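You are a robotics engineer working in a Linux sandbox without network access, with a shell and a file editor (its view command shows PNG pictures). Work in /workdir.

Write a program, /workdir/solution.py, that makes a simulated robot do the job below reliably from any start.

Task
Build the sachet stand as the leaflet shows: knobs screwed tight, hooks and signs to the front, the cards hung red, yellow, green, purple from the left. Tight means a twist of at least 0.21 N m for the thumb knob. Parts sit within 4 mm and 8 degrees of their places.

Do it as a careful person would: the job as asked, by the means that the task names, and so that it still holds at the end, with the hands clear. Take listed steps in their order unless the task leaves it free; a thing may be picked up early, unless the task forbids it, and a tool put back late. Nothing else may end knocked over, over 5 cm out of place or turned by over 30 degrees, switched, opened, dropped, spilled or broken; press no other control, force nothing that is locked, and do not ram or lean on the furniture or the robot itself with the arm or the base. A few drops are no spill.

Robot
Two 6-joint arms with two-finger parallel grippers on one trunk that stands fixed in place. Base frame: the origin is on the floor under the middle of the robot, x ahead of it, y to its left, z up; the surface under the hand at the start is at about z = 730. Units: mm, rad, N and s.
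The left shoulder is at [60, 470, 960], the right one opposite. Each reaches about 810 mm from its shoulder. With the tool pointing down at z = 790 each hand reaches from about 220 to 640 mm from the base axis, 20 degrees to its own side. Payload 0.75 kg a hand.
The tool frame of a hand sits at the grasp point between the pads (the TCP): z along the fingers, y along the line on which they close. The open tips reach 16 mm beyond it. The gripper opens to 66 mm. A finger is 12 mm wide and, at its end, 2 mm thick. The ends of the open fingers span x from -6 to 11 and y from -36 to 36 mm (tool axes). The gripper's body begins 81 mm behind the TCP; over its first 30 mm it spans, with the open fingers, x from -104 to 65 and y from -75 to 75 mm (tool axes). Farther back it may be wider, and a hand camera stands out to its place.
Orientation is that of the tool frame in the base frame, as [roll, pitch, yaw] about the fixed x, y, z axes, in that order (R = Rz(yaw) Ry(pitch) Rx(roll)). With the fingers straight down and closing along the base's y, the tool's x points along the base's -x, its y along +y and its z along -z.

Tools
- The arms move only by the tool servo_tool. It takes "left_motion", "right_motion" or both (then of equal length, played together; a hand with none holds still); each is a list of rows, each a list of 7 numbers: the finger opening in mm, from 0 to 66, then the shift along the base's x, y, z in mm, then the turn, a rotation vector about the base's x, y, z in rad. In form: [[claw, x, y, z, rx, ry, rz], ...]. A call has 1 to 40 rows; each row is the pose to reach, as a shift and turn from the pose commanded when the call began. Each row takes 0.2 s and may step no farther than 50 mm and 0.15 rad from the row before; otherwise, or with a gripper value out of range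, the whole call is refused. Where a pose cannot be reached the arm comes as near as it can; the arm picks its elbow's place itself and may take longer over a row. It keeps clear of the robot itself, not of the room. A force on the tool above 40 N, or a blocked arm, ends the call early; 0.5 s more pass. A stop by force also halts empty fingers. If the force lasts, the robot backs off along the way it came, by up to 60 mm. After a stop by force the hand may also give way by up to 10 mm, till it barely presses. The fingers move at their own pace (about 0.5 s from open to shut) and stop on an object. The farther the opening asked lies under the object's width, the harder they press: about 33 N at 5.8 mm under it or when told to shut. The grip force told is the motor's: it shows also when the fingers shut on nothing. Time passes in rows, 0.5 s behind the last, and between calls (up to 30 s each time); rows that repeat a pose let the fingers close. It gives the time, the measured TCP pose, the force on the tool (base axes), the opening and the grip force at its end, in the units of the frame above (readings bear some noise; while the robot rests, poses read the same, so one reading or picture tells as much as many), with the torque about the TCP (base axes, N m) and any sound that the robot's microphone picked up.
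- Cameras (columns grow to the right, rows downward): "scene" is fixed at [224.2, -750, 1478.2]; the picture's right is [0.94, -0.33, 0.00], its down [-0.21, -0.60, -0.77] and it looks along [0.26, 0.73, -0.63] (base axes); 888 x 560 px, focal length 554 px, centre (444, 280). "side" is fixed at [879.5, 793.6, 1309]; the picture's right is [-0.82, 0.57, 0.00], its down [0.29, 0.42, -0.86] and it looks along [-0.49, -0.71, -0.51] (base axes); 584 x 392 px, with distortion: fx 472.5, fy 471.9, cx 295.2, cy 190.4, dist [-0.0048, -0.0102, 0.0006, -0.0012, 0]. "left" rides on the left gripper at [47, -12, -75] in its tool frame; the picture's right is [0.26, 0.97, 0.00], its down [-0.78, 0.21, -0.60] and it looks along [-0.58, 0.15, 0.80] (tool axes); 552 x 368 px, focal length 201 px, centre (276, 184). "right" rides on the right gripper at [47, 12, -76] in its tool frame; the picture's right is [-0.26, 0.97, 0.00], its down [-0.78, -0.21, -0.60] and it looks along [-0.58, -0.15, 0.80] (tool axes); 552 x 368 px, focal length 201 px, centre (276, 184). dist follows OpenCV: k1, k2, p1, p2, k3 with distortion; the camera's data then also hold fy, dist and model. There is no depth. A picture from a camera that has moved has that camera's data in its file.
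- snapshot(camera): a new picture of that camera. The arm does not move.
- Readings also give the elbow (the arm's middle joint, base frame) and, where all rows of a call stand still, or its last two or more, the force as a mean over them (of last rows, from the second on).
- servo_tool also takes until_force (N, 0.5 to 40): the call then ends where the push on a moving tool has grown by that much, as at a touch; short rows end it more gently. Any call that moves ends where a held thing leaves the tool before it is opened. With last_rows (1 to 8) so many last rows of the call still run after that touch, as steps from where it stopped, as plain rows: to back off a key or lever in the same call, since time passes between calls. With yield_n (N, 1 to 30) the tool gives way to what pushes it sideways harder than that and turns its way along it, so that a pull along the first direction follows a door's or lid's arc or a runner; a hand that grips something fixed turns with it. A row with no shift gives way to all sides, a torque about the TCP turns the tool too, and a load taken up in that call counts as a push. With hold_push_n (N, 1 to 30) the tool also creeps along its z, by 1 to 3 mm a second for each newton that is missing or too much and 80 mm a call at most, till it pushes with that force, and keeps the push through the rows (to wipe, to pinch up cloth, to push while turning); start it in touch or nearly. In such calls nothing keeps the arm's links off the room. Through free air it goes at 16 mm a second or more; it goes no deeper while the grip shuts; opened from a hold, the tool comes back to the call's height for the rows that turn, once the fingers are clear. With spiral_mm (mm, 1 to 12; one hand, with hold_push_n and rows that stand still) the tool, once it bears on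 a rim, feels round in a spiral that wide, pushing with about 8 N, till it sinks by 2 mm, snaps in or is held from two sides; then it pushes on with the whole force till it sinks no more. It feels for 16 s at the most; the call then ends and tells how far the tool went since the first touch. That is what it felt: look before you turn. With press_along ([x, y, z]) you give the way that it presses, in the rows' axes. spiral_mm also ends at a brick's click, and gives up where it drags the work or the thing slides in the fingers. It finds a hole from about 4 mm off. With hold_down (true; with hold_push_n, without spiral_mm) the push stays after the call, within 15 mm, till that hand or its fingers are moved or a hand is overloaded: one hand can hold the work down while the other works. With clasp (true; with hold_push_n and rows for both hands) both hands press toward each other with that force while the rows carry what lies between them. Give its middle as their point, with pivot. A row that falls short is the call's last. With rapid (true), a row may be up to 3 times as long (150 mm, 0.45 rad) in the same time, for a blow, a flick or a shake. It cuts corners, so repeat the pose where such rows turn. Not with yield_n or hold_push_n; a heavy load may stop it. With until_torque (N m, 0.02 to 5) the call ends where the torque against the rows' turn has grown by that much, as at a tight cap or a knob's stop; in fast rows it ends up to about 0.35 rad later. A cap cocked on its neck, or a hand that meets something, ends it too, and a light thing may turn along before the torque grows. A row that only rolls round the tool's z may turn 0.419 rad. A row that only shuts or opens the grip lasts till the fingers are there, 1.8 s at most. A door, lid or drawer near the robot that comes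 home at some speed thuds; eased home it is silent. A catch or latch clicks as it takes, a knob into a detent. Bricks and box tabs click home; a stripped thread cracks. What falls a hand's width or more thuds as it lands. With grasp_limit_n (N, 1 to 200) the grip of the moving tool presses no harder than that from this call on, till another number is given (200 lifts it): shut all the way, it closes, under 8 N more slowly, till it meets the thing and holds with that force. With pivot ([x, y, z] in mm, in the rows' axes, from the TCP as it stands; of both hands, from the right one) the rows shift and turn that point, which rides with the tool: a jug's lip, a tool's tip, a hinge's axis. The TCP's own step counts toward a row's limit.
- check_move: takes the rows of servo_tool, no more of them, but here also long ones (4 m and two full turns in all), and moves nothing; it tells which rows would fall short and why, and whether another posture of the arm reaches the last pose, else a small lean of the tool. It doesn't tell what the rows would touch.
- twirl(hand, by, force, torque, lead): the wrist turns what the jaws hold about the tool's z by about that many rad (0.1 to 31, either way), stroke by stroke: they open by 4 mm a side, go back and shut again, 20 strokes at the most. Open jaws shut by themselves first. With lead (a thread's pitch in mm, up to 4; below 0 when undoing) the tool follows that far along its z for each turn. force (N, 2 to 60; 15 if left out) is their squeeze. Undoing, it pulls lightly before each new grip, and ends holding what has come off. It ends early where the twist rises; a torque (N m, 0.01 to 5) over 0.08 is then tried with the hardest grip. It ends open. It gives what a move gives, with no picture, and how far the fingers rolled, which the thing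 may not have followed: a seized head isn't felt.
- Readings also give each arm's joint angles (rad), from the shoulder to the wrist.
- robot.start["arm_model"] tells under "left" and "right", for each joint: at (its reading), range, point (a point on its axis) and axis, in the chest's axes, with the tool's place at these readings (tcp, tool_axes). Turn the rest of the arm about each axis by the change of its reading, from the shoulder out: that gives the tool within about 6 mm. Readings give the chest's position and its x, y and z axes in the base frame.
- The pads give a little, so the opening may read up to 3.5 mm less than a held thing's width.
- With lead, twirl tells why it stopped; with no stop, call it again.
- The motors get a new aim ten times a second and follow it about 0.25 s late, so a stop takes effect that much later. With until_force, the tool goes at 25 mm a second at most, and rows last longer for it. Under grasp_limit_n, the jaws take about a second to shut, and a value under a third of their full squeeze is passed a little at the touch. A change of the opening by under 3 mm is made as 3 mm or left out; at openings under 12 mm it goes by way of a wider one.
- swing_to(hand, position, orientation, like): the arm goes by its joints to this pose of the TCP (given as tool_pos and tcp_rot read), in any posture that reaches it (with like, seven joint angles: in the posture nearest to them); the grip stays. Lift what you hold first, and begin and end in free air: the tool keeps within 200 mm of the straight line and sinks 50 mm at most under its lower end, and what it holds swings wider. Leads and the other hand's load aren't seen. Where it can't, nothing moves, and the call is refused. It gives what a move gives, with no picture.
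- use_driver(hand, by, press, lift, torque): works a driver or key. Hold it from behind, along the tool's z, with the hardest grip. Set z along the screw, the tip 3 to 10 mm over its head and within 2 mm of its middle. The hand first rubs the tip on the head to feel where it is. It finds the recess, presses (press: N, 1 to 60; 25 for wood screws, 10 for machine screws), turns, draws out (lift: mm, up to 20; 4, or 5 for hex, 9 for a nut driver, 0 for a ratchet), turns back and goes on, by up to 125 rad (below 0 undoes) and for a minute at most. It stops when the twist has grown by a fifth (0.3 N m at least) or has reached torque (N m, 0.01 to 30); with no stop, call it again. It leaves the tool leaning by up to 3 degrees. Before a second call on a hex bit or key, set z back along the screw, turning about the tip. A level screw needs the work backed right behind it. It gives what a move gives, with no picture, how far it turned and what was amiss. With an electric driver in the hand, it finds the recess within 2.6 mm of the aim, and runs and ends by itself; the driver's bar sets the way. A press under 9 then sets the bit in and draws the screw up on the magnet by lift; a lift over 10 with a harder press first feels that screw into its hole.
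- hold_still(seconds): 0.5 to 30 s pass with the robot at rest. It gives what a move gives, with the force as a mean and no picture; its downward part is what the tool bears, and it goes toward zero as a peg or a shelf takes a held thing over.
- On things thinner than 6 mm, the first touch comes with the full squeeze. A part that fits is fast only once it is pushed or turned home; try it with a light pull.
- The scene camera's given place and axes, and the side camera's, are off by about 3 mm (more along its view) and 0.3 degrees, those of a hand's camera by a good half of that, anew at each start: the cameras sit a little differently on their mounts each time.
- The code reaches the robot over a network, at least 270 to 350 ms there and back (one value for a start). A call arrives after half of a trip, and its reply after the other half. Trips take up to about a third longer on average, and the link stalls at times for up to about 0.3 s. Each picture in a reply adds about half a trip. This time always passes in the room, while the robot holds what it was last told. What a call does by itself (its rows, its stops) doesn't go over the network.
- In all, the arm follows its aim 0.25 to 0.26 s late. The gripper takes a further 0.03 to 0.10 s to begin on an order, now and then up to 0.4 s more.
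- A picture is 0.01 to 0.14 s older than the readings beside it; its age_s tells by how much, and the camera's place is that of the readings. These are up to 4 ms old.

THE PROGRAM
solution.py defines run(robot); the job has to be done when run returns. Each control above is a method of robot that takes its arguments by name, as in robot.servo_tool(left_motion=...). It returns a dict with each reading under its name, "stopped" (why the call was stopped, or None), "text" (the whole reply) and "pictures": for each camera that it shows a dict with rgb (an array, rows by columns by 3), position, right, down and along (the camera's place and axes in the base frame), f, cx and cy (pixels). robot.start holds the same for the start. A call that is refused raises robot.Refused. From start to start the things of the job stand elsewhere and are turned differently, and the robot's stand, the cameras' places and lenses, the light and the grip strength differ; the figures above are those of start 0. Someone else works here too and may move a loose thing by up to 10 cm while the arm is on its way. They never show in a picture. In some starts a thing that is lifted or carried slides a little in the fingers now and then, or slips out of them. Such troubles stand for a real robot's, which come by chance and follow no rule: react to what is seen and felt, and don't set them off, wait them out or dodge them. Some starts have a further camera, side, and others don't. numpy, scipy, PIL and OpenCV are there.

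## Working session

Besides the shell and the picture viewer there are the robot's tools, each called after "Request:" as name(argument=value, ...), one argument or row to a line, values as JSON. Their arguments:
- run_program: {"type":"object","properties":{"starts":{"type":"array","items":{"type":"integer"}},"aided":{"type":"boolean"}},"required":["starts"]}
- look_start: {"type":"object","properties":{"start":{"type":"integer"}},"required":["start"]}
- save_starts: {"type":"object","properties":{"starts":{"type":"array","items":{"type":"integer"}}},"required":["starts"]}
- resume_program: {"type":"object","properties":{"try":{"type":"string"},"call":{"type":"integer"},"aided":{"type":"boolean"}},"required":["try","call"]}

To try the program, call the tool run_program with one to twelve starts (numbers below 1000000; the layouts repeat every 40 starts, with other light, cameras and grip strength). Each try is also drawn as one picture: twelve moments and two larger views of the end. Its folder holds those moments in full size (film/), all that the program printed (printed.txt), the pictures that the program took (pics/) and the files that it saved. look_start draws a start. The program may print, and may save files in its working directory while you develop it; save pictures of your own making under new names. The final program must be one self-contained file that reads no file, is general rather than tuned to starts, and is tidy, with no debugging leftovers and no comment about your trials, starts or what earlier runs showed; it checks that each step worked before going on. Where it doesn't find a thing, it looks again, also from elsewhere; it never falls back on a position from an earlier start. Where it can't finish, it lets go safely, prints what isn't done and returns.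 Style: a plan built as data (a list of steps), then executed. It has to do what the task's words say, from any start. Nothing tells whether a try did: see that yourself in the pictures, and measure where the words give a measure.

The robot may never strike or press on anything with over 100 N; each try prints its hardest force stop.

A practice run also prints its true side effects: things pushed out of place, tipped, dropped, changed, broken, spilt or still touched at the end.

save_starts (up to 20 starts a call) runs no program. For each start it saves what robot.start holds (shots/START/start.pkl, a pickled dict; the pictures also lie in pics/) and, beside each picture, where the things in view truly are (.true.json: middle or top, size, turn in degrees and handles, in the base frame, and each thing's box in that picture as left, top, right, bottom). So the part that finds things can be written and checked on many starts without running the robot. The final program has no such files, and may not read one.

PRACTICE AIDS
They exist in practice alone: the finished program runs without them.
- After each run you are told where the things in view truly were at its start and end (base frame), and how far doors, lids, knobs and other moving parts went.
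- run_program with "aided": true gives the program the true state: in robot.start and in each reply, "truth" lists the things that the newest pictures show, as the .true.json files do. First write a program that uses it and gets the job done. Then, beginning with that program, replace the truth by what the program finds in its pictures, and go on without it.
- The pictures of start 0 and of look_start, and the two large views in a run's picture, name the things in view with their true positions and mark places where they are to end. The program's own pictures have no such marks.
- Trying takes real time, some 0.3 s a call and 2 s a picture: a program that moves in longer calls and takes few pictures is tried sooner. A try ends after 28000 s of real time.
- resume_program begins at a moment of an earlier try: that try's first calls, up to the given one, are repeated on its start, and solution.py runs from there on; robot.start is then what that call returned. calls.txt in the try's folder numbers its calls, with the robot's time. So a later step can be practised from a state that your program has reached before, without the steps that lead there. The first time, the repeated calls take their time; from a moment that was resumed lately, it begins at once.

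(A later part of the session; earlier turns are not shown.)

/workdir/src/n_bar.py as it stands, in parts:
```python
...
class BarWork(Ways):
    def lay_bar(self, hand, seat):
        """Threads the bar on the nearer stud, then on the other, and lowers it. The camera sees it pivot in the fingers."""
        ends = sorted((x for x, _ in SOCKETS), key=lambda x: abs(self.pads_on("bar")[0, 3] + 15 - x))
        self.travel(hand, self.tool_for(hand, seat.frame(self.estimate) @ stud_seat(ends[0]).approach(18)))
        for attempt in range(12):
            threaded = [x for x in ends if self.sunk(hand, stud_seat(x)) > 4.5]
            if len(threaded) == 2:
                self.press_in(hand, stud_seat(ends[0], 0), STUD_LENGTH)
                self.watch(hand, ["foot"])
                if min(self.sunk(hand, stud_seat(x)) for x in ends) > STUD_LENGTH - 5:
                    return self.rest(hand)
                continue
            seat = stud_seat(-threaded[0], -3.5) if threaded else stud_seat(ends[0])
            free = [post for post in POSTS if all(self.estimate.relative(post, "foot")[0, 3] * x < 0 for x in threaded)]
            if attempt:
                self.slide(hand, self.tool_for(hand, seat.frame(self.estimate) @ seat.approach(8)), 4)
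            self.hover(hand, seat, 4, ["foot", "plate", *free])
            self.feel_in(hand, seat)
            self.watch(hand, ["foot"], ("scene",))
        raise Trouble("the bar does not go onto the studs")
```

```bash
cd /workdir; cat src/h_cell.py src/g_arm.py
```

```text
# ---------------------------------------------------------------- moving and looking

STRAIGHT = 1.05
MOUNTING = spread(2.5, 0.25, 4.5)


class Trouble(Exception):
    """A step did not go as it should."""


class NoWay(Trouble):
    """An arm cannot get somewhere."""


class Stuck(Trouble):
    """A part does not come out of its seat."""


class Lost(Trouble):
    """A thing is not where it was taken to be."""

    def __init__(self, name, how="is not where it was"):
        super().__init__(f"the {name} {how}")
        self.name = name


def tolerance(across, along, tilt, spin=None, axis=Z):
    """A matrix that scales a misfit to one: mm across and along an axis, degrees away from it and about it."""
    lengthwise = np.outer(unit(axis), unit(axis))
    crosswise, out = np.eye(3) - lengthwise, np.zeros((6, 6))
    out[:3, :3] = crosswise / across + lengthwise / along
    out[3:, 3:] = crosswise / rad(tilt) + lengthwise / rad(tilt if spin is None else spin)
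    return out


def between(A, B, share, point=(0, 0, 0)):
    """A pose on the way from A to B, along which a point that rides with them goes straight."""
    R = turn(share * difference(A, B)[1]) @ A[:3, :3]
    return pose((1 - share) * apply(A, point) + share * apply(B, point) - R @ np.asarray(point, float), R)


class Cell:
    """The robot, and the estimate of it and of the things around it."""

    def __init__(self, robot):
        self.robot, self.estimate = robot, Estimate()
        self.arms = {hand: Arm(hand, self.estimate, robot.start) for hand in HANDS}
        self.grey, self.fixed, self.views, self.unsurveyed = {}, np.zeros((0, 5, 3)), [], set(TRAYS)
        self.random, self.overviews = np.random.default_rng(1), sorted(set(robot.start["pictures"]) - set(HANDS))
        for camera, data in robot.start["pictures"].items():
            self.grey[camera] = grey_level(data["rgb"])
            if camera in HANDS:
                self.calibrate(self.arms[camera], data)
            else:
                self.estimate.put(camera, None, camera_pose(data), MOUNTING)

    def calibrate(self, arm, data):
        """Finds where a hand's camera sits from the outline of that hand's fingers."""
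        self.estimate.put(arm.hand, arm.tool, inv(arm.command) @ camera_pose(data), spread(1.6, 0.2, 2.3))
        self.estimate.put("fingers", arm.tool, np.eye(4), spread(0.15, 0.05), fingers_shape(arm.gap))
        fit = self.estimate.fit(Picture(arm.hand, data, self.grey[arm.hand]), ["fingers"])
        if fit.share > 0.6:
            self.estimate.accept(fit)
        self.estimate.frames["fingers"].shape = None

    def pose(self, name):
        return self.estimate.pose(name)

    def things(self):
        return [name for name, frame in self.estimate.frames.items() if frame.shape and frame.shown]

    # ------------------------------------------------------------ commands

    def call(self, control, **arguments):
        reply = getattr(self.robot, control)(**arguments)
        for arm in self.arms.values():
            arm.read(reply)
        for hand, arm in self.arms.items():
            if arm.held and arm.opening == 0 and arm.gap < 0.4 * arm.grasp:
                self.lose_step(hand)
                raise Lost(self.release(hand, None), "slipped out of the fingers")
        return reply

    def release(self, hand, parent):
        arm = self.arms[hand]
        name, arm.held = arm.held, None
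        self.estimate.attach(name, parent)
        return name

    def send(self, hand, commands, **options):
        """Plays joint commands, one a row; steps that are too long for a row are divided. Tells why it stopped early."""
        arm, poses = self.arms[hand], []
        for q in commands:
            last, T = poses[-1] if poses else arm.command, forward(hand, q)
            shift, swing = difference(last, T)
            count = int(max(norm(shift) / 48, norm(swing) / 0.145)) + 1
            poses += [between(last, T, (i + 1) / count) for i in range(count)]
        for first in range(0, len(poses), 40):
            part = poses[first:first + 40]
            rows = [np.r_[(arm.opening, *difference(arm.command, T))].tolist() for T in part]
            reply = self.call("servo_tool", **{hand + "_motion": rows}, **options)
            arm.command = part[-1]
            if reply["stopped"] or "out of reach" in reply["text"]:
                self.lose_step(hand)
                return reply["stopped"] or "it fell short"
        return None

    def lose_step(self, hand):
        """After a call that moved the command by itself, takes it to lie where the arm rests."""
        arm = self.arms[hand]
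        arm.doubt_sag(1.0)
        arm.command, arm.in_step = forward(hand, arm.q), False

    def regain_step(self, hand):
        """Sets the command anew as a whole pose, the one that holds the arm where it is."""
        arm = self.arms[hand]
        sag = arm.lead(arm.q) - arm.friction[:, 0]
        T = forward(hand, arm.q + sag)
        try:
            self.call("swing_to", hand=hand, position=T[:3, 3].tolist(), like=np.insert(arm.q, 2, 0).tolist(),
                      orientation=Rotation.from_matrix(T[:3, :3]).as_euler("xyz").tolist())
        except self.robot.Refused:
            return
        arm.command, arm.in_step = T, True
        arm.doubt_sag(0)

    def follow(self, hand, path):
        """Moves the readings along a path through free air, then eases the command so that the joints do not creep.

        An arm that is nearly straight reads its own friction as a large force; after such a stop it goes on more slowly.
        """
        arm = self.arms[hand]
        for _ in range(4):
            before, (commands, way) = arm.q, arm.commands(path)
            stopped = self.send(hand, [*commands, commands[-1], commands[-1], path[-1] + arm.lead(path[-1])])
            if not stopped:
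                return arm.learn(before, commands[-1], way)
            if "force" not in stopped or arm.q[2] > STRAIGHT:
                break
            path = [arm.q, *path[min(np.abs(np.array(path) - arm.q).sum(1).argmin() + 1, len(path) - 1):]]
            path = [q for a, b in zip(path, path[1:]) for q in ([(a + b) / 2, b] if a[2] < STRAIGHT else [b])]
        raise Trouble(f"the {hand} arm was stopped: {stopped}")

    def urge(self, hand, path, extra=0.0):
        """Follows a path as far as what the tool touches allows; the extra is added to the commands and stays."""
        commands = list(np.array(self.arms[hand].commands(path)[0]) + extra)
        return self.send(hand, commands + commands[-1:])

    def rest(self, hand, rows=1, **options):
        """Commands the arm to where it is, so that it presses on nothing; the fingers go to their opening."""
        arm = self.arms[hand]
        return self.send(hand, [arm.q + arm.lead(arm.q)] * rows, **options)

    def fingers(self, hand, opening, **options):
        arm = self.arms[hand]
        arm.opening = opening
        self.call("servo_tool", **{hand + "_motion": [[float(opening), 0, 0, 0, 0, 0, 0]] * 2}, **options)
        return arm.gap

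    def roll(self, hand, angle, **options):
        """Turns the tool about its own axis by the wrist's last joint alone. Tells why it stopped early."""
        arm = self.arms[hand]
        count = int(abs(angle) / (0.4 if arm.in_step else 0.14)) + 1
        rows = [np.r_[arm.opening, 0, 0, 0, angle * (i + 1) / count * arm.command[:3, 2]].tolist() for i in range(count)]
        reply = self.call("servo_tool", **{hand + "_motion": (rows + rows[-1:])[:40]}, **options)
        arm.command = arm.command @ pose(R=Rz(angle * min(40 / count, 1)))
        if reply["stopped"]:
            self.lose_step(hand)
        return reply["stopped"]

    def line(self, hand, T, pace=12.0, point=(0, 0, 0)):
        """Readings along the straight way to a true pose, pace mm apart."""
        arm = self.arms[hand]
        now = arm.true_pose()
        count = int(max(norm(apply(T, point) - apply(now, point)) / pace, norm(difference(now, T)[1]) / (0.006 * pace))) + 1
        path = [arm.solve(between(now, T, (i + 1) / count, point)) for i in range(count)]
        if min(map(joint_room, path)) < -0.02 or np.abs(np.diff([arm.q, *path], axis=0)).max() > 0.6:
            raise NoWay(f"the {hand} arm cannot go straight there")
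        return path

    def slide(self, hand, T, pace=12.0, point=(0, 0, 0)):
        self.follow(hand, self.line(hand, T, pace, point))

    def settle(self, hand, T, within, point=(0, 0, 0), tries=5):
        """Nudges the tool toward a close pose until its misfit is within the tolerance; gives the misfit that is left."""
        arm = self.arms[hand]
        for attempt in range(tries + 1):
            q, misfit = arm.fewest_joints(T, point, within)
            if misfit < 1 or attempt == tries or np.array_equal(q, arm.q):
                return misfit
            count = int(np.abs(q - arm.q).max() / rad(2.5)) + 1
            self.follow(hand, np.linspace(arm.q, q, count + 1)[1:])

    # ------------------------------------------------------------ keeping clear

    def obstacles(self, hand, ignore=()):
        other = self.arms[OTHER[hand]]
        skip = {*ignore, self.arms[hand].held, other.held}
        parts = [placed(self.pose(n), SHAPES[n].boxes) for n in self.things() if n not in skip]
        parts += [placed(self.pose(n), FULL_RACKS[n]) for n in self.things() if n in self.unsurveyed]
        parts += [] if other.hand in skip else [other.boxes(other.q, other.gap)]
        return np.concatenate([TRUNK, self.fixed, *parts])

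    def clearance(self, hand, path, obstacles, gap=None):
        """The least distance from the obstacles at each point of a path."""
        arm = self.arms[hand]
        boxes = np.concatenate([arm.boxes(q, arm.gap if gap is None else gap) for q in path])
        return separation(boxes, obstacles).reshape(len(path), -1).min(1)

    def route(self, hand, goal):
        """Corners of a short way in joint space that keeps its distance, less so near ends that lie closer than that."""
        arm, obstacles, nodes, verdicts = self.arms[hand], self.obstacles(hand), [self.arms[hand].q, goal], {}
        wider = np.zeros(len(arm.boxes(goal, arm.gap)))
        if arm.held:
            wider[len(SLACK):] = 0.05 * np.ptp(corners(SHAPES[arm.held].boxes).reshape(-1, 3), axis=0).max()

        def survey(path):
            boxes = np.concatenate([arm.boxes(q, arm.gap) for q in path])
            room = separation(boxes, obstacles, 56.0).reshape(len(path), -1)
            return corners(boxes)[:, ::7].reshape(len(path), -1, 2, 3), room

        def clear(path):
            places, room = survey(path)
            away = norm(places[:, None] - ends, axis=4).max(3)
            needed = (np.minimum(room_at_ends - 2, margin / 2.5) + margin / 160 * np.maximum(away - 15, 0)).min(1)
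            return bool(np.all(room >= np.minimum(needed, margin * (1 + wider / 38))))

        def passable(i, j):
            if (i, j) not in verdicts:
                path = np.linspace(nodes[i], nodes[j], int(lengths[i, j] / 25) + 2)
                verdicts[i, j] = verdicts[j, i] = all(clear(path[k::4]) for k in (2, 0, 1, 3))
                lengths[i, j] = lengths[j, i] = lengths[i, j] * verdicts[i, j]
            return verdicts[i, j]

        def detour():
            q = nodes[0] + np.clip(self.random.uniform(-1, 2), 0, 1) * (goal - nodes[0])
            T = arm.pose_at(self.random.choice(nodes) if self.random.random() < 0.3 else q)
            inward = unit((shoulder(hand) - T[:3, 3]) * [1, 1, 0])
            ways = [Z, -T[:3, 2], *(self.random.normal(size=(2, 3)) * 0.7 + Z + inward / 2)]
            return arm.solve(shifted(T, 320 / 12 ** self.random.random() * unit(self.random.choice(ways))))

        ends, room_at_ends = survey(nodes)
        for margin in (38, 38, 38, 28, 20, 14, 10):
            verdicts = {leg: verdict for leg, verdict in verdicts.items() if verdict or margin == 38}
            lengths = np.abs(np.array(nodes)[:, None] - nodes) @ [600, 600, 450, 200, 200, 120] + 80
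            for leg in verdicts:
                lengths[leg] *= verdicts[leg]
            while (toward := dijkstra(lengths, indices=1, return_predecessors=True)[1])[0] >= 0:
                way = [0]
                while way[-1] != 1:
                    way.append(toward[way[-1]])
                if all(passable(*leg) for leg in sorted(zip(way, way[1:]), key=min)):
                    return [nodes[i] for i in way[1:]]
            nodes += [q for q in (detour() for _ in range(70)) if joint_room(q) > 0.02 and clear([q])]
        raise NoWay(f"no clear way for the {hand} arm")

    def travel(self, hand, T, pace=40.0):
        """Takes the tool to a true pose by a clear way."""
        arm = self.arms[hand]
        goal = arm.solve(T)
        if joint_room(goal) < 0:
            raise NoWay(f"the {hand} arm does not reach there")
        if not arm.in_step and self.clearance(hand, [arm.q], self.obstacles(hand))[0] > 20:
            self.regain_step(hand)
        path = [arm.q]
        for corner in self.route(hand, goal):
            a, b = path[-1], corner
            if np.abs(b - a).max() > 1e-6:
                dense = np.array([forward(hand, q) for q in np.linspace(a, b, 9)])
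                steps = np.array([list(map(norm, difference(A, B))) for A, B in zip(dense, dense[1:])]).sum(0)
                count = int(1.25 * max(steps[0] / pace, steps[1] / (0.0033 * pace))) + 1
                share = np.linspace(0, 1, count + 1)[1:]
                path += list(a + np.outer(share - 0.12 * np.sin(2 * np.pi * share), b - a))
        self.follow(hand, path[1:] or [goal])

    # ------------------------------------------------------------ pictures

    def snap(self, camera):
        """A new picture. The fixed cameras see the same again and again, which must not make them any surer."""
        if camera in self.overviews:
            self.estimate.loosen(camera, 0.25 * MOUNTING)
        return self.picture(camera, self.robot.snapshot(camera=camera)["pictures"][camera])

    def picture(self, camera, data):
        return self.masked(Picture(camera, data, self.grey[camera]))

    def masked(self, picture):
        """The picture with the arms blocked out."""
        camera, eye, picture.blocked = picture.name, inv(self.pose(picture.name)), 0 * picture.blocked
        for hand, arm in self.arms.items():
            if hand == camera:
                hulls = [apply(arm.true_pose(), (np.array(h) + [0, arm.gap / 2, 0]) * [1, s, 1])
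                         for h in FINGER_OUTLINES for s in (-1, 1)]
            else:
                boxes = arm.boxes(arm.q, arm.gap)[:len(gripper_boxes(0)) + 3]
                boxes[:, 4] += 2
                hulls = corners(boxes)
            for hull in hulls:
                points = apply(eye, hull)
                if hand == camera or points[:, 2].min() > 10:
                    pixels = np.clip(picture.project(points), -9e3, 9e3).astype(np.int32)
                    cv2.fillConvexPoly(picture.blocked, cv2.convexHull(pixels), 1)
        picture.blocked = cv2.dilate(picture.blocked, np.ones((7, 7), np.uint8))
        return picture

    def look(self, camera, names, picture=None, least=0.45):
        """Fits the named things to a picture; those that it bears out correct the estimate. Gives the fit."""
        picture = picture or self.snap(camera)
        first = self.estimate.fit(picture, names)
        if first.merit < 0.6:
            first = max(first, self.estimate.fit(picture, names, 4), key=lambda fit: fit.merit)
        fit = first
        for _ in range(2):
            good = [n for n in fit.counts if fit.counts[n] >= 5 and fit.support[n] >= least]
            if len(good) == sum(count >= 5 for count in fit.counts.values()) or not good:
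                break
            fit = self.estimate.fit(picture, good)
        if good and fit.merit > 0.51:
            self.estimate.accept(fit)
        return Fit(fit.step, fit.shrink, fit.surprise, {**first.support, **fit.support}, {**first.counts, **fit.counts})


# ---------------------------------------------------------------- one arm: its errors and its friction

OFFSET_DOUBT = rad([1.3, 1.3, 1.6, 3, 3, 3])
FLEX_DOUBT = rad([0, 1.0, 1.0, 0.8, 0.8, 0])
WANDER = rad([0.22, 0.22, 0.28, 0.5, 0.5, 0.5])
USUAL_FRICTION = rad([[0, 0, 0.15, 0], [0, 0, 0.3, 0.8], [0, 0, 0.2, 0.2], [0, 0, 0.15, 0], [0, 0, 0.17, 0], [0, 0, 0.1, 0]])
FRICTION_DOUBT = rad([[.04, 0, .07, 0], [.15, .8, .15, .5], [.12, .5, .1, .15],
                      [.06, .25, .07, 0], [.08, .25, .07, 0], [.05, 0, .05, 0]])
SLIP = rad(0.17)
STIFFNESS = 1000.0 * np.array([150, 140, 150, 55, 60, 14])


def read_pose(reading, hand):
    return pose(reading[hand + "_tool_pos"], Rotation.from_euler("xyz", reading[hand + "_tcp_rot"]).as_matrix())


def camera_pose(data):
    return pose(data["position"], Rotation.from_matrix(np.c_[data["right"], data["down"], data["along"]]).as_matrix())


class Arm:
    """The readings q are off from the true joint angles by errors that the pictures bring to light.

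    A moving joint comes to rest short of its command by its sag, plus or minus its play. Both have a fixed part and
    one that grows with the load, and all four are learnt.
    """

    def __init__(self, hand, estimate, start):
        self.hand, self.tool, self.estimate = hand, hand + " tool", estimate
        self.columns = estimate.grow(np.r_[OFFSET_DOUBT, FLEX_DOUBT, WANDER, 1.5, 1.5, 1.5])
        self.errors = np.zeros(21)
        estimate.arms[self.tool] = self
        self.q, self.load = None, None
        self.read(start)
        self.command, self.in_step = read_pose(start, hand), False
        self.opening, self.held, self.taken, self.grasp = min(self.gap, 66.0), None, None, 0.0
        self.friction, self.friction_doubt = USUAL_FRICTION.copy(), np.array([np.diag(d ** 2) for d in FRICTION_DOUBT])
        self.doubt_sag(0.6)

    def read(self, reading):
        angles = np.array(reading[self.hand + "_joint angles"])[[0, 1, 3, 4, 5, 6]]
        other = inverse(self.hand, read_pose(reading, self.hand))
        self.note(angles + (other - angles) / 2 * (np.abs(other - angles).max() < 0.01))
        self.gap = reading[self.hand + "_finger_gap"]
        self.twist = -read_pose(reading, self.hand)[:3, 2] @ reading[self.hand + "_torque"]

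    def note(self, q):
        """Takes a new reading; the farther the joints went, the less is known of their passing errors."""
        if self.q is not None:
            way = np.abs(q - self.q)
            keep = np.exp(-(way.sum() / 6 + way) / 1.2 - 0.04 * np.minimum(way / rad(0.5), 1) - 0.002)
            rows, P = slice(self.columns.start + 12, self.columns.start + 18), self.estimate.P
            P[rows] *= keep[:, None]
            P[:, rows] *= keep
            P[rows, rows] += np.diag(WANDER ** 2 * (1 - keep ** 2))
            self.errors[12:18] *= keep
        self.q, self.load = q, gravity_load(self.hand, q)

    def deviation(self, load, errors):
        return errors[:6] + errors[6:12] * load + errors[12:18]

    def true_pose(self, step=None):
        errors = self.errors if step is None else self.errors + step[self.columns]
        return shifted(forward(self.hand, self.q + self.deviation(self.load, errors)), errors[18:])

    def twists(self):
        J = jacobian(self.hand, self.q + self.deviation(self.load, self.errors), -self.errors[18:])
        return np.hstack([J, J * self.load, J, np.eye(6)[:, :3]])

    def solve(self, T):
        """The readings at which the tool truly has this pose."""
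        q = inverse(self.hand, shifted(T, -self.errors[18:]))
        return q - self.deviation(gravity_load(self.hand, q), self.errors)

    def pose_at(self, q):
        return shifted(forward(self.hand, q + self.deviation(gravity_load(self.hand, q), self.errors)), self.errors[18:])

    def boxes(self, q, gap):
        """The room that the arm truly takes at these readings; the gripper's boxes come first."""
        upper, fore, tool = links(self.hand, q + self.deviation(self.load, self.errors))[:3]
        parts = [placed(tool, gripper_boxes(gap)), placed(fore, FOREARM_BOXES), placed(upper, UPPER_ARM_BOXES)]
        if self.held:
            parts.append(placed(tool @ self.estimate.relative(self.held, self.tool), SHAPES[self.held].boxes))
        return placed(pose(self.errors[18:]), np.concatenate(parts))

    def lead(self, q, way=0.0):
        """How far beyond these readings the command must lie for joints that go this way; for no way, to hold still."""
        load = gravity_load(self.hand, q)
        sag, loaded_sag, play, loaded_play = self.friction.T
        return sag + loaded_sag * load + way * np.maximum(play + loaded_play * np.abs(load), rad(0.04))

    def pressing(self, point, force):
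        """What to add to the joint commands for a point of the tool to press with this force."""
        return jacobian(self.hand, self.q, apply(forward(self.hand, self.q), point))[:3].T @ force / STIFFNESS

    def doubt_sag(self, degrees):
        """Forgets the fixed part of the sag, which also stands for any error in the command that is on record."""
        self.friction[:, 0], self.friction_doubt[:, 0], self.friction_doubt[:, :, 0] = 0, 0, 0
        self.friction_doubt[:, 0, 0] = FRICTION_DOUBT[:, 0] ** 2 + rad(degrees) ** 2

    def commands(self, path):
        """Joint commands under which the readings follow a path, and the way each joint was going at its end."""
        commands, way = [], np.zeros(6)
        steps = np.diff(path, axis=0, prepend=[self.q])
        moving = np.abs(steps).sum(0) > 0.6 * SLIP
        for q, step in zip(path, steps):
            way = np.where(moving & (np.abs(step) > 1e-5), np.sign(step), way)
            commands.append(q + self.lead(q, way))
        return commands, way

    def learn(self, before, command, way):
        """Corrects the friction figures by where a free move came to rest."""
        travel = self.q - before
        way = np.where((way == 0) & (np.abs(travel) > 0.4 * SLIP), np.sign(travel), way)
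        drift = min(np.abs(travel).sum(), 1) * (1 if self.in_step else 5) + 0.15
        for j in range(6):
            C = self.friction_doubt[j] + np.diag([drift * FRICTION_DOUBT[j, 0], 0, 0.2 * FRICTION_DOUBT[j, 2], 0]) ** 2
            a = np.array([1, self.load[j], way[j], way[j] * abs(self.load[j])])
            misfit = command[j] - self.q[j] - a @ self.friction[j]
            if way[j] and (abs(travel[j]) > 0.4 * SLIP or misfit * way[j] > 0):
                gain = C @ a / (a @ C @ a + SLIP ** 2)
                self.friction[j] += gain * np.clip(misfit, -rad(2), rad(2))
                C = C - np.outer(gain, a @ C)
            self.friction_doubt[j] = C
        if self.in_step:
            self.friction[:, 0] = np.clip(self.friction[:, 0], -2 * FRICTION_DOUBT[:, 0], 2 * FRICTION_DOUBT[:, 0])

    def fewest_joints(self, T, point, tolerance):
        """Readings that bring the tool near a close pose. Each joint that moves slips a little, so few are moved.

        The tolerance is a matrix that scales the misfit of the point and of the turn to one.
        """
        now = self.true_pose()
        wanted = tolerance @ np.r_[apply(T, point) - apply(now, point), difference(now, T)[1]]
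        J = tolerance @ jacobian(self.hand, self.q, apply(forward(self.hand, self.q), point))
        best, least = np.zeros(6), wanted @ wanted
        for code in range(1, 64):
            chosen = np.array([code >> j & 1 for j in range(6)], bool)
            step, K = np.zeros(6), J[:, chosen]
            step[chosen] = np.linalg.solve(K.T @ K + 1e-3 * np.eye(chosen.sum()), K.T @ wanted)
            cost = np.sum((wanted - J @ step) ** 2) + SLIP ** 2 * np.sum(K ** 2)
            if cost < least and np.abs(step[chosen]).min() > 0.8 * SLIP:
                best, least = step, cost
        return self.q + best, float(np.sqrt(wanted @ wanted))
```

```bash
cd /workdir; for d in runs/047_* runs/048_*; do awk '/== 7 /{f=1} /== 8 /{f=0} f&&/feel_in/{n++} f&&/!!/{t++} END{print FILENAME, n, t}' $d/log.txt; done; python3 dev/st1.py 047 048 | tail -8
```

```text
runs/047_start63/log.txt 2 
runs/047_start64/log.txt 1 
runs/047_start65/log.txt 2 
runs/047_start66/log.txt 9 
runs/047_start67/log.txt  
runs/047_start68/log.txt 2 
runs/047_start70/log.txt 3 
runs/047_start71/log.txt 1 
runs/047_start73/log.txt  
runs/047_start74/log.txt 13 1
runs/048_start75/log.txt 1 
runs/048_start76/log.txt 1 
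runs/048_start77/log.txt  
runs/048_start78/log.txt 1 
runs/048_start79/log.txt 2 
runs/048_start80/log.txt 2 
runs/048_start81/log.txt 2 
runs/048_start82/log.txt 2 
runs/048_start83/log.txt 1 
runs/048_start84/log.txt 4 
048_start84 281 bar dt err[-1 -4 -3]; 285 bar dt[0 0 0] err[-1 -5 0]; 304 bar dt err[-1 -4 1]; 327 bar dt err[-1 -5 2]; 332 bar* dt[-3 0 2] err[ 1 -3 -1]
plate 18 [(1, 18)]
post 42 [(0, 1), (1, 34), (2, 3), (3, 3), (4, 1)]
bar 20 [(0, 3), (1, 6), (2, 7), (3, 1), (4, 1), (9, 1), (13, 1)]
knob 49 [(0, 15), (1, 17), (2, 6), (3, 3), (4, 3), (5, 4), (7, 1)]
hook 89 [(1, 84), (2, 5)]
card 65 [(0, 65)]
header 16 [(1, 16)]
```

```bash
cd /workdir; awk '/== 7 /{f=1} /== 8 /{f=0} f' runs/047_start66/log.txt | grep -av "  look \|servo\|decide\|verify" | cut -c1-150 | head -70
```

```text
[299 571] == 7 lay the cross bar on the posts rss 451
[300 571]   way bar 6.2 [('left', 11, 34, 'foot', 0)]
[309 594] took bar (415.9 455.8 753.1 | -179.9 -33.9 -74.1) gap 33.3 sq 31 F [1. 2. 3.]
[310 596] lifted (413.6 456.0 772.6 | 179.2 -33.5 -73.7) gap 33.3 sq 31 F [ 8.  2. -7.]
[313 596]   held bar in tool -0.4 -0.1 9.2 | ev 6.3 y-75 t1 truth d[-4.4 -2.2  0.5] y-75 t1 | ref  d[-7.5  1.5 -0. ] y-100 t0
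[317 606]   held bar in tool -0.3 -0.1 9.1 | ev 4.4 y-101 t3 truth d[-6.   0.1 -0.5] y-101 t3 | ref  d[-7.5  1.9 -0. ] y-100 t0
[321 613]   held bar in tool -0.3 -0.1 9.2 | ev 5.8 y-99 t3 truth d[-7.   0.3 -0.3] y-100 t3 | ref  d[-7.6  2.  -0. ] y-100 t0
[324 617]   held bar in tool -0.3 -0.1 9.2 | ev 4.1 y-100 t3 truth d[-7.   0.5 -0.8] y-100 t3 | ref  d[-7.6  2.  -0. ] y-100 t0
[324 617] hover [-0.4 -0.1 3.7 | -0.1 2.6 0.4] sd 1.2 0.9 1.7 Fz -4
[325 624] feel_in [-0.8 -2.9 -6.1 | -0.4 2.9 0.0] sd 1.5 1.1 2.1 Fz 17
[327 624]   held bar in tool -0.1 -0.1 9.4 | ev 4.6 y-100 t1 truth d[-6.5  1.2 -0.7] y-100 t1 | ref  d[-7.7  2.  -0. ] y-100 t0
[331 628]   held bar in tool -0.1 -0.1 9.3 | ev 4.1 y-100 t2 truth d[-7.1  1.  -0.6] y-101 t2 | ref  d[-7.8  2.2 -0. ] y-100 t0
[331 628] hover [0.1 -1.0 3.9 | -0.2 2.4 -0.0] sd 0.6 0.7 0.9 Fz -2
[332 636] feel_in [-2.0 -3.7 -6.9 | -0.5 3.1 -0.3] sd 1.0 0.9 1.4 Fz 13
[334 636]   held bar in tool -0.0 -0.1 9.4 | ev 4.7 y-100 t1 truth d[-6.4  1.4 -0.3] y-101 t2 | ref  d[-7.8  2.2 -0. ] y-100 t0
[338 640]   held bar in tool -0.0 -0.1 9.2 | ev 4.9 y-100 t2 truth d[-7.   1.1 -0.4] y-101 t2 | ref  d[-7.9  2.3 -0. ] y-100 t0
[341 645]   held bar in tool -0.0 -0.1 9.4 | ev 4.3 y-100 t3 truth d[-7.1  0.9 -0.5] y-101 t3 | ref  d[-7.9  2.3 -0. ] y-100 t0
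[341 645] hover [0.8 0.1 3.3 | 0.3 3.1 0.0] sd 0.9 0.8 1.4 Fz -3
[342 652] feel_in [-1.7 -2.9 -8.7 | -0.1 3.9 -0.2] sd 1.2 1.0 1.8 Fz 15
[344 652]   held bar in tool -0.1 -0.1 9.3 | ev 5.3 y-100 t1 truth d[-7.2  1.1 -0.6] y-101 t1 | ref  d[-7.9  2.3 -0. ] y-100 t0
[348 656]   held bar in tool -0.0 -0.1 9.2 | ev 5.0 y-100 t2 truth d[-7.2  0.6  0.1] y-101 t2 | ref  d[-7.9  2.3 -0. ] y-100 t0
[352 662]   held bar in tool -0.1 -0.1 9.4 | ev 5.3 y-100 t3 truth d[-6.4  1.4 -0.5] y-100 t3 | ref  d[-7.9  2.3 -0. ] y-100 t0
[352 662] hover [-0.5 -0.3 3.8 | -0.3 2.9 0.3] sd 0.7 0.7 1.2 Fz 1
[353 670] feel_in [-5.8 -3.7 -18.6 | -1.2 4.6 0.3] sd 1.2 1.0 1.8 Fz 4
[355 670]   held bar in tool -0.0 -0.1 9.2 | ev 4.5 y-100 t4 truth d[-7.3  0.9 -0.4] y-100 t5 | ref  d[-7.8  2.2 -0. ] y-100 t0
[359 673]   held bar in tool -0.0 -0.1 9.2 | ev 5.3 y-100 t4 truth d[-7.1  1.  -0.7] y-101 t4 | ref  d[-7.9  2.3 -0. ] y-100 t0
[361 676]   held bar in tool -0.1 -0.1 9.4 | ev 5.5 y-100 t4 truth d[-7.2  1.4 -0.3] y-100 t4 | ref  d[-7.9  2.3 -0. ] y-100 t0
[361 676] hover [0.4 -0.1 3.9 | -0.2 4.1 0.2] sd 0.5 0.5 0.8 Fz -1
[362 684] feel_in [0.6 -1.5 -3.8 | -0.4 3.8 0.4] sd 0.9 0.9 1.0 Fz 9
[364 684]   held bar in tool -0.1 -0.1 9.3 | ev 5.5 y-100 t5 truth d[-6.5  1.4  0. ] y-100 t6 | ref  d[-7.9  2.3 -0. ] y-100 t0
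[368 687]   held bar in tool 0.1 -0.2 8.7 | ev 5.2 y-101 t5 truth d[-6.8  1.2  0.2] y-101 t5 | ref  d[-7.9  2.3 -0. ] y-100 t0
[372 694]   held bar in tool 0.1 -0.2 8.9 | ev 4.5 y-100 t4 truth d[-7.1  1.3  0.1] y-101 t4 | ref  d[-7.9  2.3 -0. ] y-100 t0
[372 694] hover [0.1 0.4 2.9 | 0.4 4.2 -0.1] sd 0.6 0.5 0.8 Fz 4
[373 701] feel_in [1.2 0.2 -3.7 | 0.4 3.9 0.1] sd 0.8 0.8 1.0 Fz 12
[375 701]   held bar in tool 0.1 -0.1 8.8 | ev 5.2 y-100 t5 truth d[-7.3  1.7  0.2] y-100 t5 | ref  d[-7.9  2.3 -0. ] y-100 t0
[379 705]   held bar in tool 0.3 -0.2 8.2 | ev 5.2 y-100 t4 truth d[-7.1  0.7  0.4] y-101 t4 | ref  d[-7.9  2.3 -0. ] y-100 t0
[383 711]   held bar in tool 0.3 -0.2 8.3 | ev 4.9 y-100 t4 truth d[-6.8  1.6 -0.9] y-101 t4 | ref  d[-7.9  2.3 -0. ] y-100 t0
[383 711] hover [0.5 -0.1 4.3 | -0.0 4.4 0.0] sd 0.6 0.6 0.9 Fz 4
[384 718] feel_in [-0.1 -0.9 -2.1 | -0.1 4.3 0.1] sd 0.8 0.8 1.0 Fz 10
[386 718]   held bar in tool 0.3 -0.1 8.4 | ev 5.1 y-100 t5 truth d[-6.5  0.9  0. ] y-100 t5 | ref  d[-8.   2.3 -0. ] y-100 t0
[390 722]   held bar in tool 0.5 -0.2 7.8 | ev 4.0 y-100 t4 truth d[-6.4  1.3 -0.9] y-101 t4 | ref  d[-8.   2.3 -0. ] y-100 t0
[394 729]   held bar in tool 0.4 -0.2 7.9 | ev 4.7 y-100 t4 truth d[-7.3  1.3 -0.1] y-100 t4 | ref  d[-8.   2.3 -0. ] y-100 t0
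[394 729] hover [0.1 -0.1 4.6 | 0.1 4.4 0.2] sd 0.6 0.6 0.8 Fz -5
[395 736] feel_in [-0.1 -0.5 -3.2 | -0.0 4.1 0.4] sd 1.0 0.9 1.0 Fz 8
[397 736]   held bar in tool 0.5 -0.1 8.0 | ev 4.5 y-100 t5 truth d[-7.1  1.   0.3] y-100 t6 | ref  d[-8.   2.3 -0. ] y-100 t0
[401 740]   held bar in tool 0.7 -0.2 7.3 | ev 4.9 y-100 t4 truth d[-6.5  1.6 -0.2] y-101 t4 | ref  d[-8.   2.3 -0. ] y-100 t0
[405 746]   held bar in tool 0.7 -0.2 7.3 | ev 4.4 y-100 t4 truth d[-6.5  1.2  0.1] y-101 t4 | ref  d[-8.   2.3 -0. ] y-100 t0
[409 752]   held bar in tool 0.7 -0.2 7.5 | ev 4.8 y-100 t4 truth d[-7.2  1.  -0.4] y-100 t4 | ref  d[-8.   2.3 -0. ] y-100 t0
[409 752] hover [-0.3 -0.0 5.0 | 0.0 4.5 0.1] sd 0.6 0.6 0.8 Fz -6
[410 759] feel_in [-1.8 -0.6 -12.8 | -0.6 5.1 -0.1] sd 1.0 0.9 1.1 Fz 8
[412 759] SHIFTED bar 0.0 0.0 0.0
[412 759]   held bar in tool 0.2 -0.1 8.2 | ev 5.3 y-100 t1 truth d[-6.9  2.1  1.8] y-100 t2 | ref  d[-8.   2.2 -0. ] y-100 t0
[413 763] push_home [-1.8 0.6 -27.0 | -0.1 -0.1 0.1] sd 0.9 0.7 1.1 Fz 17
[414 763]   held bar in tool 0.3 -0.2 7.9 | ev 3.7 y-100 t1 truth d[-6.5  1.6  0.8] y-100 t2 | ref  d[-8.   2.3 -0. ] y-100 t0
[418 769] seated bar -2.1 -0.9 -0.2 est [315. -35. 944.] y-101 t0 truth d[-6.3  1.2  0.6] y-101 t0
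```

```bash
cd /workdir; sed -i 's/for attempt in range(12):/for attempt in range(9):/' src/n_bar.py; python3 build.py dev/log.py; rm -rf dev/src_050; cp -r src dev/src_050
```

```text
3310 lines
```

Request:
run_program(
  starts=[88,92,93,94,95,96,97],
  aided=true,
)

```text
start 88: the program ran to its end; ended at 2183 s after 1006 calls; force stops 3, the hardest at 40 N; side effects: none; picture: runs/050_start88/film.png
truly, at the start (base frame, mm): sachet stand foot middle [440.0, -105.0, 755.0], turned -175.0 degrees; sachet price plate middle [331.0, -441.0, 764.0], turned -88.0 degrees; cross bar middle [445.0, 350.0, 753.0], turned -6.0 degrees; square post middle [549.0, 286.0, 851.0], turned -96.0 degrees; square post middle [542.0, 216.0, 851.0], turned -96.0 degrees; display hook middle [364.0, 301.0, 754.0], turned -96.0 degrees; display hook middle [359.0, 253.0, 754.0], turned -96.0 degrees; display hook middle [354.0, 205.0, 754.0], turned -96.0 degrees; display hook middle [349.0, 157.0, 754.0], turned -96.0 degrees; spice header middle [421.0, -437.0, 769.0], turned -88.0 degrees; chilli sachet card middle [545.0, -400.0, 813.0], turned -88.0 degrees; turmeric sachet card middle [550.0, -528.0, 813.0], turned -88.0 degrees; mint sachet card middle [542.0, -336.0, 813.0], turned -88.0 degrees; masala sachet card middle [547.0, -464.0, 813.0], turned -88.0 degrees; thumb knob middle [540.0, 151.0, 746.0], turned -96.0 degrees; thumb knob middle [470.0, 158.0, 746.0], turned -96.0 degrees
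truly, at the end (base frame, mm): sachet stand foot middle [326.0, -71.0, 755.0], turned -92.0 degrees; sachet price plate middle [280.0, -70.0, 764.0], turned -92.0 degrees; cross bar middle [356.0, -72.0, 945.0], turned -92.0 degrees; square post middle [352.0, -206.0, 851.0], turned -93.0 degrees; square post middle [360.0, 62.0, 851.0], turned -92.0 degrees; display hook middle [316.0, -102.0, 953.0], turned -92.0 degrees; display hook middle [319.0, -40.0, 953.0], turned -92.0 degrees; display hook middle [314.0, -164.0, 953.0], turned -92.0 degrees; display hook middle [321.0, 22.0, 953.0], turned -92.0 degrees; spice header middle [363.0, -73.0, 972.0], turned -92.0 degrees; chilli sachet card middle [313.0, 22.0, 897.0], turned -94.0 degrees; turmeric sachet card middle [313.0, -40.0, 897.0], turned -93.0 degrees; mint sachet card middle [313.0, -102.0, 897.0], turned -93.0 degrees; masala sachet card middle [310.0, -164.0, 897.0], turned -92.0 degrees; thumb knob middle [352.0, -206.0, 960.0], turned 145.0 degrees; thumb knob middle [360.0, 62.0, 960.0], turned 58.0 degrees
done; cpu 189

start 92: the program ran to its end; ended at 1967 s after 1024 calls; force stops 4, the hardest at 40 N; side effects: none; picture: runs/050_start92/film.png
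truly, at the start (base frame, mm): sachet stand foot middle [444.0, -26.0, 755.0], turned 28.0 degrees; sachet price plate middle [334.0, -375.0, 764.0], turned -84.0 degrees; cross bar middle [452.0, 419.0, 745.0], turned 98.0 degrees; square post middle [554.0, 337.0, 851.0], turned -87.0 degrees; square post middle [558.0, 267.0, 851.0], turned -87.0 degrees; display hook middle [369.0, 322.0, 754.0], turned -87.0 degrees; display hook middle [372.0, 274.0, 754.0], turned -87.0 degrees; display hook middle [374.0, 226.0, 754.0], turned -87.0 degrees; display hook middle [377.0, 178.0, 754.0], turned -87.0 degrees; spice header middle [423.0, -367.0, 769.0], turned -84.0 degrees; chilli sachet card middle [545.0, -323.0, 813.0], turned -84.0 degrees; turmeric sachet card middle [557.0, -450.0, 813.0], turned -84.0 degrees; mint sachet card middle [538.0, -259.0, 813.0], turned -84.0 degrees; masala sachet card middle [551.0, -386.0, 813.0], turned -84.0 degrees; thumb knob middle [567.0, 203.0, 746.0], turned -87.0 degrees; thumb knob middle [497.0, 199.0, 746.0], turned -87.0 degrees
truly, at the end (base frame, mm): sachet stand foot middle [331.0, -47.0, 755.0], turned -92.0 degrees; sachet price plate middle [285.0, -46.0, 764.0], turned -92.0 degrees; cross bar middle [363.0, -48.0, 945.0], turned 88.0 degrees; square post middle [358.0, -182.0, 851.0], turned 178.0 degrees; square post middle [367.0, 85.0, 851.0], turned -92.0 degrees; display hook middle [367.0, 318.0, 754.0], turned -87.0 degrees; display hook middle [484.0, 510.0, 768.0], turned 20.0 degrees; display hook middle [373.0, 222.0, 754.0], turned -87.0 degrees; display hook middle [376.0, 174.0, 753.0], turned -86.0 degrees; spice header middle [423.0, -367.0, 769.0], turned -84.0 degrees; chilli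 sachet card middle [545.0, -323.0, 813.0], turned -84.0 degrees; turmeric sachet card middle [557.0, -450.0, 813.0], turned -84.0 degrees; mint sachet card middle [538.0, -259.0, 813.0], turned -84.0 degrees; masala sachet card middle [551.0, -386.0, 813.0], turned -84.0 degrees; thumb knob middle [368.0, 85.0, 960.0], turned 137.0 degrees; thumb knob middle [359.0, -182.0, 960.0], turned 142.0 degrees
failed at 12 put a hook into hole 4

start 93: the program ran to its end; ended at 2132 s after 941 calls; force stops 4, the hardest at 40 N; side effects: none; picture: runs/050_start93/film.png
truly, at the start (base frame, mm): sachet stand foot middle [430.0, 14.0, 755.0], turned 9.0 degrees; sachet price plate middle [331.0, -355.0, 764.0], turned -78.0 degrees; cross bar middle [445.0, 376.0, 753.0], turned 3.0 degrees; square post middle [558.0, 329.0, 851.0], turned -87.0 degrees; square post middle [562.0, 259.0, 851.0], turned -87.0 degrees; display hook middle [373.0, 313.0, 754.0], turned -87.0 degrees; display hook middle [376.0, 266.0, 754.0], turned -87.0 degrees; display hook middle [378.0, 218.0, 754.0], turned -87.0 degrees; display hook middle [381.0, 170.0, 754.0], turned -87.0 degrees; spice header middle [419.0, -336.0, 769.0], turned -78.0 degrees; chilli sachet card middle [534.0, -278.0, 813.0], turned -78.0 degrees; turmeric sachet card middle [561.0, -403.0, 813.0], turned -78.0 degrees; mint sachet card middle [521.0, -216.0, 813.0], turned -78.0 degrees; masala sachet card middle [548.0, -341.0, 813.0], turned -78.0 degrees; thumb knob middle [571.0, 194.0, 746.0], turned -87.0 degrees; thumb knob middle [501.0, 190.0, 746.0], turned -87.0 degrees
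truly, at the end (base frame, mm): sachet stand foot middle [322.0, -61.0, 755.0], turned -92.0 degrees; sachet price plate middle [276.0, -60.0, 764.0], turned -92.0 degrees; cross bar middle [351.0, -63.0, 945.0], turned -92.0 degrees; square post middle [348.0, -196.0, 851.0], turned 177.0 degrees; square post middle [355.0, 72.0, 851.0], turned -93.0 degrees; display hook middle [310.0, -154.0, 953.0], turned -92.0 degrees; display hook middle [317.0, 31.0, 953.0], turned -92.0 degrees; display hook middle [312.0, -93.0, 953.0], turned -92.0 degrees; display hook middle [314.0, -31.0, 953.0], turned -92.0 degrees; spice header middle [364.0, -63.0, 972.0], turned -92.0 degrees; chilli sachet card middle [311.0, 32.0, 897.0], turned -90.0 degrees; turmeric sachet card middle [309.0, -30.0, 897.0], turned -91.0 degrees; mint sachet card middle [307.0, -93.0, 897.0], turned -92.0 degrees; masala sachet card middle [306.0, -154.0, 897.0], turned -91.0 degrees; thumb knob middle [348.0, -196.0, 960.0], turned 49.0 degrees; thumb knob middle [355.0, 72.0, 960.0], turned 150.0 degrees
done; cpu 191

start 94: the program ran to its end; ended at 3160 s after 1560 calls; force stops 2, the hardest at 40 N; side effects: none; picture: runs/050_start94/film.png
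truly, at the start (base frame, mm): sachet stand foot middle [432.0, -65.0, 755.0], turned 6.0 degrees; sachet price plate middle [330.0, -325.0, 764.0], turned -102.0 degrees; cross bar middle [543.0, 410.0, 744.0], turned 15.0 degrees; square post middle [575.0, 315.0, 851.0], turned -95.0 degrees; square post middle [570.0, 245.0, 851.0], turned -95.0 degrees; display hook middle [390.0, 325.0, 754.0], turned -95.0 degrees; display hook middle [386.0, 277.0, 754.0], turned -95.0 degrees; display hook middle [382.0, 229.0, 754.0], turned -95.0 degrees; display hook middle [379.0, 181.0, 754.0], turned -95.0 degrees; spice header middle [418.0, -344.0, 769.0], turned -102.0 degrees; chilli sachet card middle [546.0, -339.0, 813.0], turned -102.0 degrees; turmeric sachet card middle [519.0, -464.0, 813.0], turned -102.0 degrees; mint sachet card middle [560.0, -277.0, 813.0], turned -102.0 degrees; masala sachet card middle [533.0, -402.0, 813.0], turned -102.0 degrees; thumb knob middle [562.0, 170.0, 746.0], turned -5.0 degrees; thumb knob middle [500.0, 185.0, 746.0], turned -95.0 degrees
truly, at the end (base frame, mm): sachet stand foot middle [324.0, -30.0, 755.0], turned -88.0 degrees; sachet price plate middle [277.0, -32.0, 764.0], turned -88.0 degrees; cross bar middle [351.0, -29.0, 945.0], turned -88.0 degrees; square post middle [358.0, -162.0, 851.0], turned -88.0 degrees; square post middle [347.0, 105.0, 851.0], turned -88.0 degrees; display hook middle [316.0, -123.0, 953.0], turned -88.0 degrees; display hook middle [314.0, -61.0, 953.0], turned -88.0 degrees; display hook middle [312.0, 1.0, 953.0], turned -88.0 degrees; display hook middle [309.0, 63.0, 953.0], turned -88.0 degrees; spice header middle [358.0, -28.0, 972.0], turned -88.0 degrees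; chilli sachet card middle [305.0, 62.0, 897.0], turned -88.0 degrees; turmeric sachet card middle [307.0, 1.0, 897.0], turned -89.0 degrees; mint sachet card middle [308.0, -61.0, 897.0], turned -89.0 degrees; masala sachet card middle [313.0, -123.0, 897.0], turned -88.0 degrees; thumb knob middle [346.0, 105.0, 960.0], turned -124.0 degrees; thumb knob middle [356.0, -162.0, 960.0], turned 145.0 degrees
done; cpu 291

start 95: the program ran to its end; ended at 1378 s after 642 calls; force stops 1, the hardest at 40 N; side effects: none; picture: runs/050_start95/film.png
truly, at the start (base frame, mm): sachet stand foot middle [451.0, -146.0, 755.0], turned -21.0 degrees; sachet price plate middle [320.0, -408.0, 764.0], turned -90.0 degrees; cross bar middle [413.0, 301.0, 753.0], turned 2.0 degrees; square post middle [525.0, 253.0, 851.0], turned -88.0 degrees; square post middle [528.0, 183.0, 851.0], turned -88.0 degrees; display hook middle [340.0, 240.0, 754.0], turned -88.0 degrees; display hook middle [342.0, 192.0, 754.0], turned -88.0 degrees; display hook middle [344.0, 145.0, 754.0], turned -88.0 degrees; display hook middle [346.0, 97.0, 754.0], turned -88.0 degrees; spice header middle [410.0, -408.0, 769.0], turned -90.0 degrees; chilli sachet card middle [535.0, -376.0, 813.0], turned -90.0 degrees; turmeric sachet card middle [535.0, -504.0, 813.0], turned -90.0 degrees; mint sachet card middle [535.0, -312.0, 813.0], turned -90.0 degrees; masala sachet card middle [535.0, -440.0, 813.0], turned -90.0 degrees; thumb knob middle [547.0, 118.0, 746.0], turned -154.0 degrees; thumb knob middle [466.0, 115.0, 746.0], turned -88.0 degrees
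truly, at the end (base frame, mm): sachet stand foot middle [350.0, -127.0, 759.0], turned -107.0 degrees; sachet price plate middle [304.0, -114.0, 768.0], turned -107.0 degrees; cross bar middle [381.0, -132.0, 949.0], turned -107.0 degrees; square post middle [341.0, -262.0, 859.0], turned -108.0 degrees; square post middle [419.0, -5.0, 851.0], turned -107.0 degrees; display hook middle [341.0, 247.0, 753.0], turned -88.0 degrees; display hook middle [343.0, 199.0, 753.0], turned -88.0 degrees; display hook middle [344.0, 151.0, 753.0], turned -88.0 degrees; display hook middle [346.0, 104.0, 753.0], turned -88.0 degrees; spice header middle [410.0, -408.0, 769.0], turned -90.0 degrees; chilli sachet card middle [535.0, -376.0, 813.0], turned -90.0 degrees; turmeric sachet card middle [535.0, -504.0, 813.0], turned -90.0 degrees; mint sachet card middle [535.0, -312.0, 813.0], turned -90.0 degrees; masala sachet card middle [535.0, -440.0, 813.0], turned -90.0 degrees; thumb knob middle [419.0, -3.0, 968.0], turned -174.0 degrees; thumb knob middle [341.0, -259.0, 968.0], turned 128.0 degrees
failed at 11 screw the left knob tight

start 96: the program ran to its end; ended at 2228 s after 1049 calls; force stops 9, the hardest at 40 N; side effects: none; picture: runs/050_start96/film.png
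truly, at the start (base frame, mm): sachet stand foot middle [478.0, -27.0, 755.0], turned -16.0 degrees; sachet price plate middle [384.0, -391.0, 764.0], turned -95.0 degrees; cross bar middle [647.0, 399.0, 742.0], turned -23.0 degrees; square post middle [611.0, 309.0, 851.0], turned -100.0 degrees; square post middle [599.0, 240.0, 851.0], turned -100.0 degrees; display hook middle [427.0, 336.0, 754.0], turned -100.0 degrees; display hook middle [419.0, 288.0, 754.0], turned -100.0 degrees; display hook middle [430.0, 239.0, 749.0], turned -100.0 degrees; display hook middle [403.0, 194.0, 754.0], turned -100.0 degrees; spice header middle [474.0, -399.0, 769.0], turned -95.0 degrees; chilli sachet card middle [601.0, -379.0, 813.0], turned -95.0 degrees; turmeric sachet card middle [590.0, -506.0, 813.0], turned -95.0 degrees; mint sachet card middle [607.0, -315.0, 813.0], turned -95.0 degrees; masala sachet card middle [596.0, -443.0, 813.0], turned -95.0 degrees; thumb knob middle [593.0, 175.0, 746.0], turned -100.0 degrees; thumb knob middle [511.0, 194.0, 746.0], turned 170.0 degrees
truly, at the end (base frame, mm): sachet stand foot middle [368.0, -64.0, 755.0], turned -92.0 degrees; sachet price plate middle [322.0, -63.0, 764.0], turned -92.0 degrees; cross bar middle [397.0, -65.0, 945.0], turned -92.0 degrees; square post middle [403.0, 69.0, 851.0], turned -93.0 degrees; square post middle [393.0, -199.0, 851.0], turned -93.0 degrees; display hook middle [360.0, -33.0, 953.0], turned -92.0 degrees; display hook middle [358.0, -95.0, 953.0], turned -92.0 degrees; display hook middle [362.0, 29.0, 953.0], turned -92.0 degrees; display hook middle [356.0, -157.0, 953.0], turned -92.0 degrees; spice header middle [407.0, -65.0, 972.0], turned -92.0 degrees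; chilli sachet card middle [358.0, 29.0, 897.0], turned -92.0 degrees; turmeric sachet card middle [354.0, -33.0, 897.0], turned -92.0 degrees; mint sachet card middle [351.0, -95.0, 897.0], turned -93.0 degrees; masala sachet card middle [351.0, -157.0, 897.0], turned -92.0 degrees; thumb knob middle [402.0, 69.0, 960.0], turned 138.0 degrees; thumb knob middle [393.0, -199.0, 960.0], turned 175.0 degrees
done; cpu 202

start 97: the program ran to its end; ended at 2162 s after 1006 calls; force stops 5, the hardest at 40 N; side effects: none; picture: runs/050_start97/film.png
truly, at the start (base frame, mm): sachet stand foot middle [488.0, -6.0, 755.0], turned 120.0 degrees; sachet price plate middle [350.0, -316.0, 764.0], turned -90.0 degrees; cross bar middle [428.0, 418.0, 753.0], turned -1.0 degrees; square post middle [538.0, 364.0, 851.0], turned -91.0 degrees; square post middle [537.0, 294.0, 851.0], turned -91.0 degrees; display hook middle [352.0, 361.0, 754.0], turned -91.0 degrees; display hook middle [352.0, 313.0, 754.0], turned -91.0 degrees; display hook middle [351.0, 265.0, 754.0], turned -91.0 degrees; display hook middle [351.0, 217.0, 754.0], turned -91.0 degrees; spice header middle [440.0, -315.0, 769.0], turned -90.0 degrees; chilli sachet card middle [565.0, -282.0, 813.0], turned -90.0 degrees; turmeric sachet card middle [566.0, -410.0, 813.0], turned -90.0 degrees; mint sachet card middle [565.0, -218.0, 813.0], turned -90.0 degrees; masala sachet card middle [566.0, -346.0, 813.0], turned -90.0 degrees; thumb knob middle [541.0, 229.0, 746.0], turned -91.0 degrees; thumb knob middle [471.0, 229.0, 746.0], turned -91.0 degrees
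truly, at the end (base frame, mm): sachet stand foot middle [318.0, -6.0, 755.0], turned -85.0 degrees; sachet price plate middle [272.0, -10.0, 764.0], turned -85.0 degrees; cross bar middle [348.0, -4.0, 945.0], turned -85.0 degrees; square post middle [359.0, -137.0, 851.0], turned -86.0 degrees; square post middle [336.0, 130.0, 851.0], turned -86.0 degrees; display hook middle [312.0, -38.0, 953.0], turned -85.0 degrees; display hook middle [307.0, 24.0, 953.0], turned -85.0 degrees; display hook middle [317.0, -100.0, 953.0], turned -85.0 degrees; display hook middle [302.0, 85.0, 953.0], turned -85.0 degrees; spice header middle [355.0, -4.0, 972.0], turned -85.0 degrees; chilli sachet card middle [297.0, 85.0, 897.0], turned -86.0 degrees; mint sachet card middle [307.0, -38.0, 897.0], turned -87.0 degrees; masala sachet card middle [313.0, -101.0, 897.0], turned -85.0 degrees; thumb knob middle [359.0, -137.0, 960.0], turned -35.0 degrees; thumb knob middle [336.0, 130.0, 960.0], turned 145.0 degrees; stand frame board middle [429.0, 314.0, 751.0], turned -90.0 degrees
done; cpu 210
```

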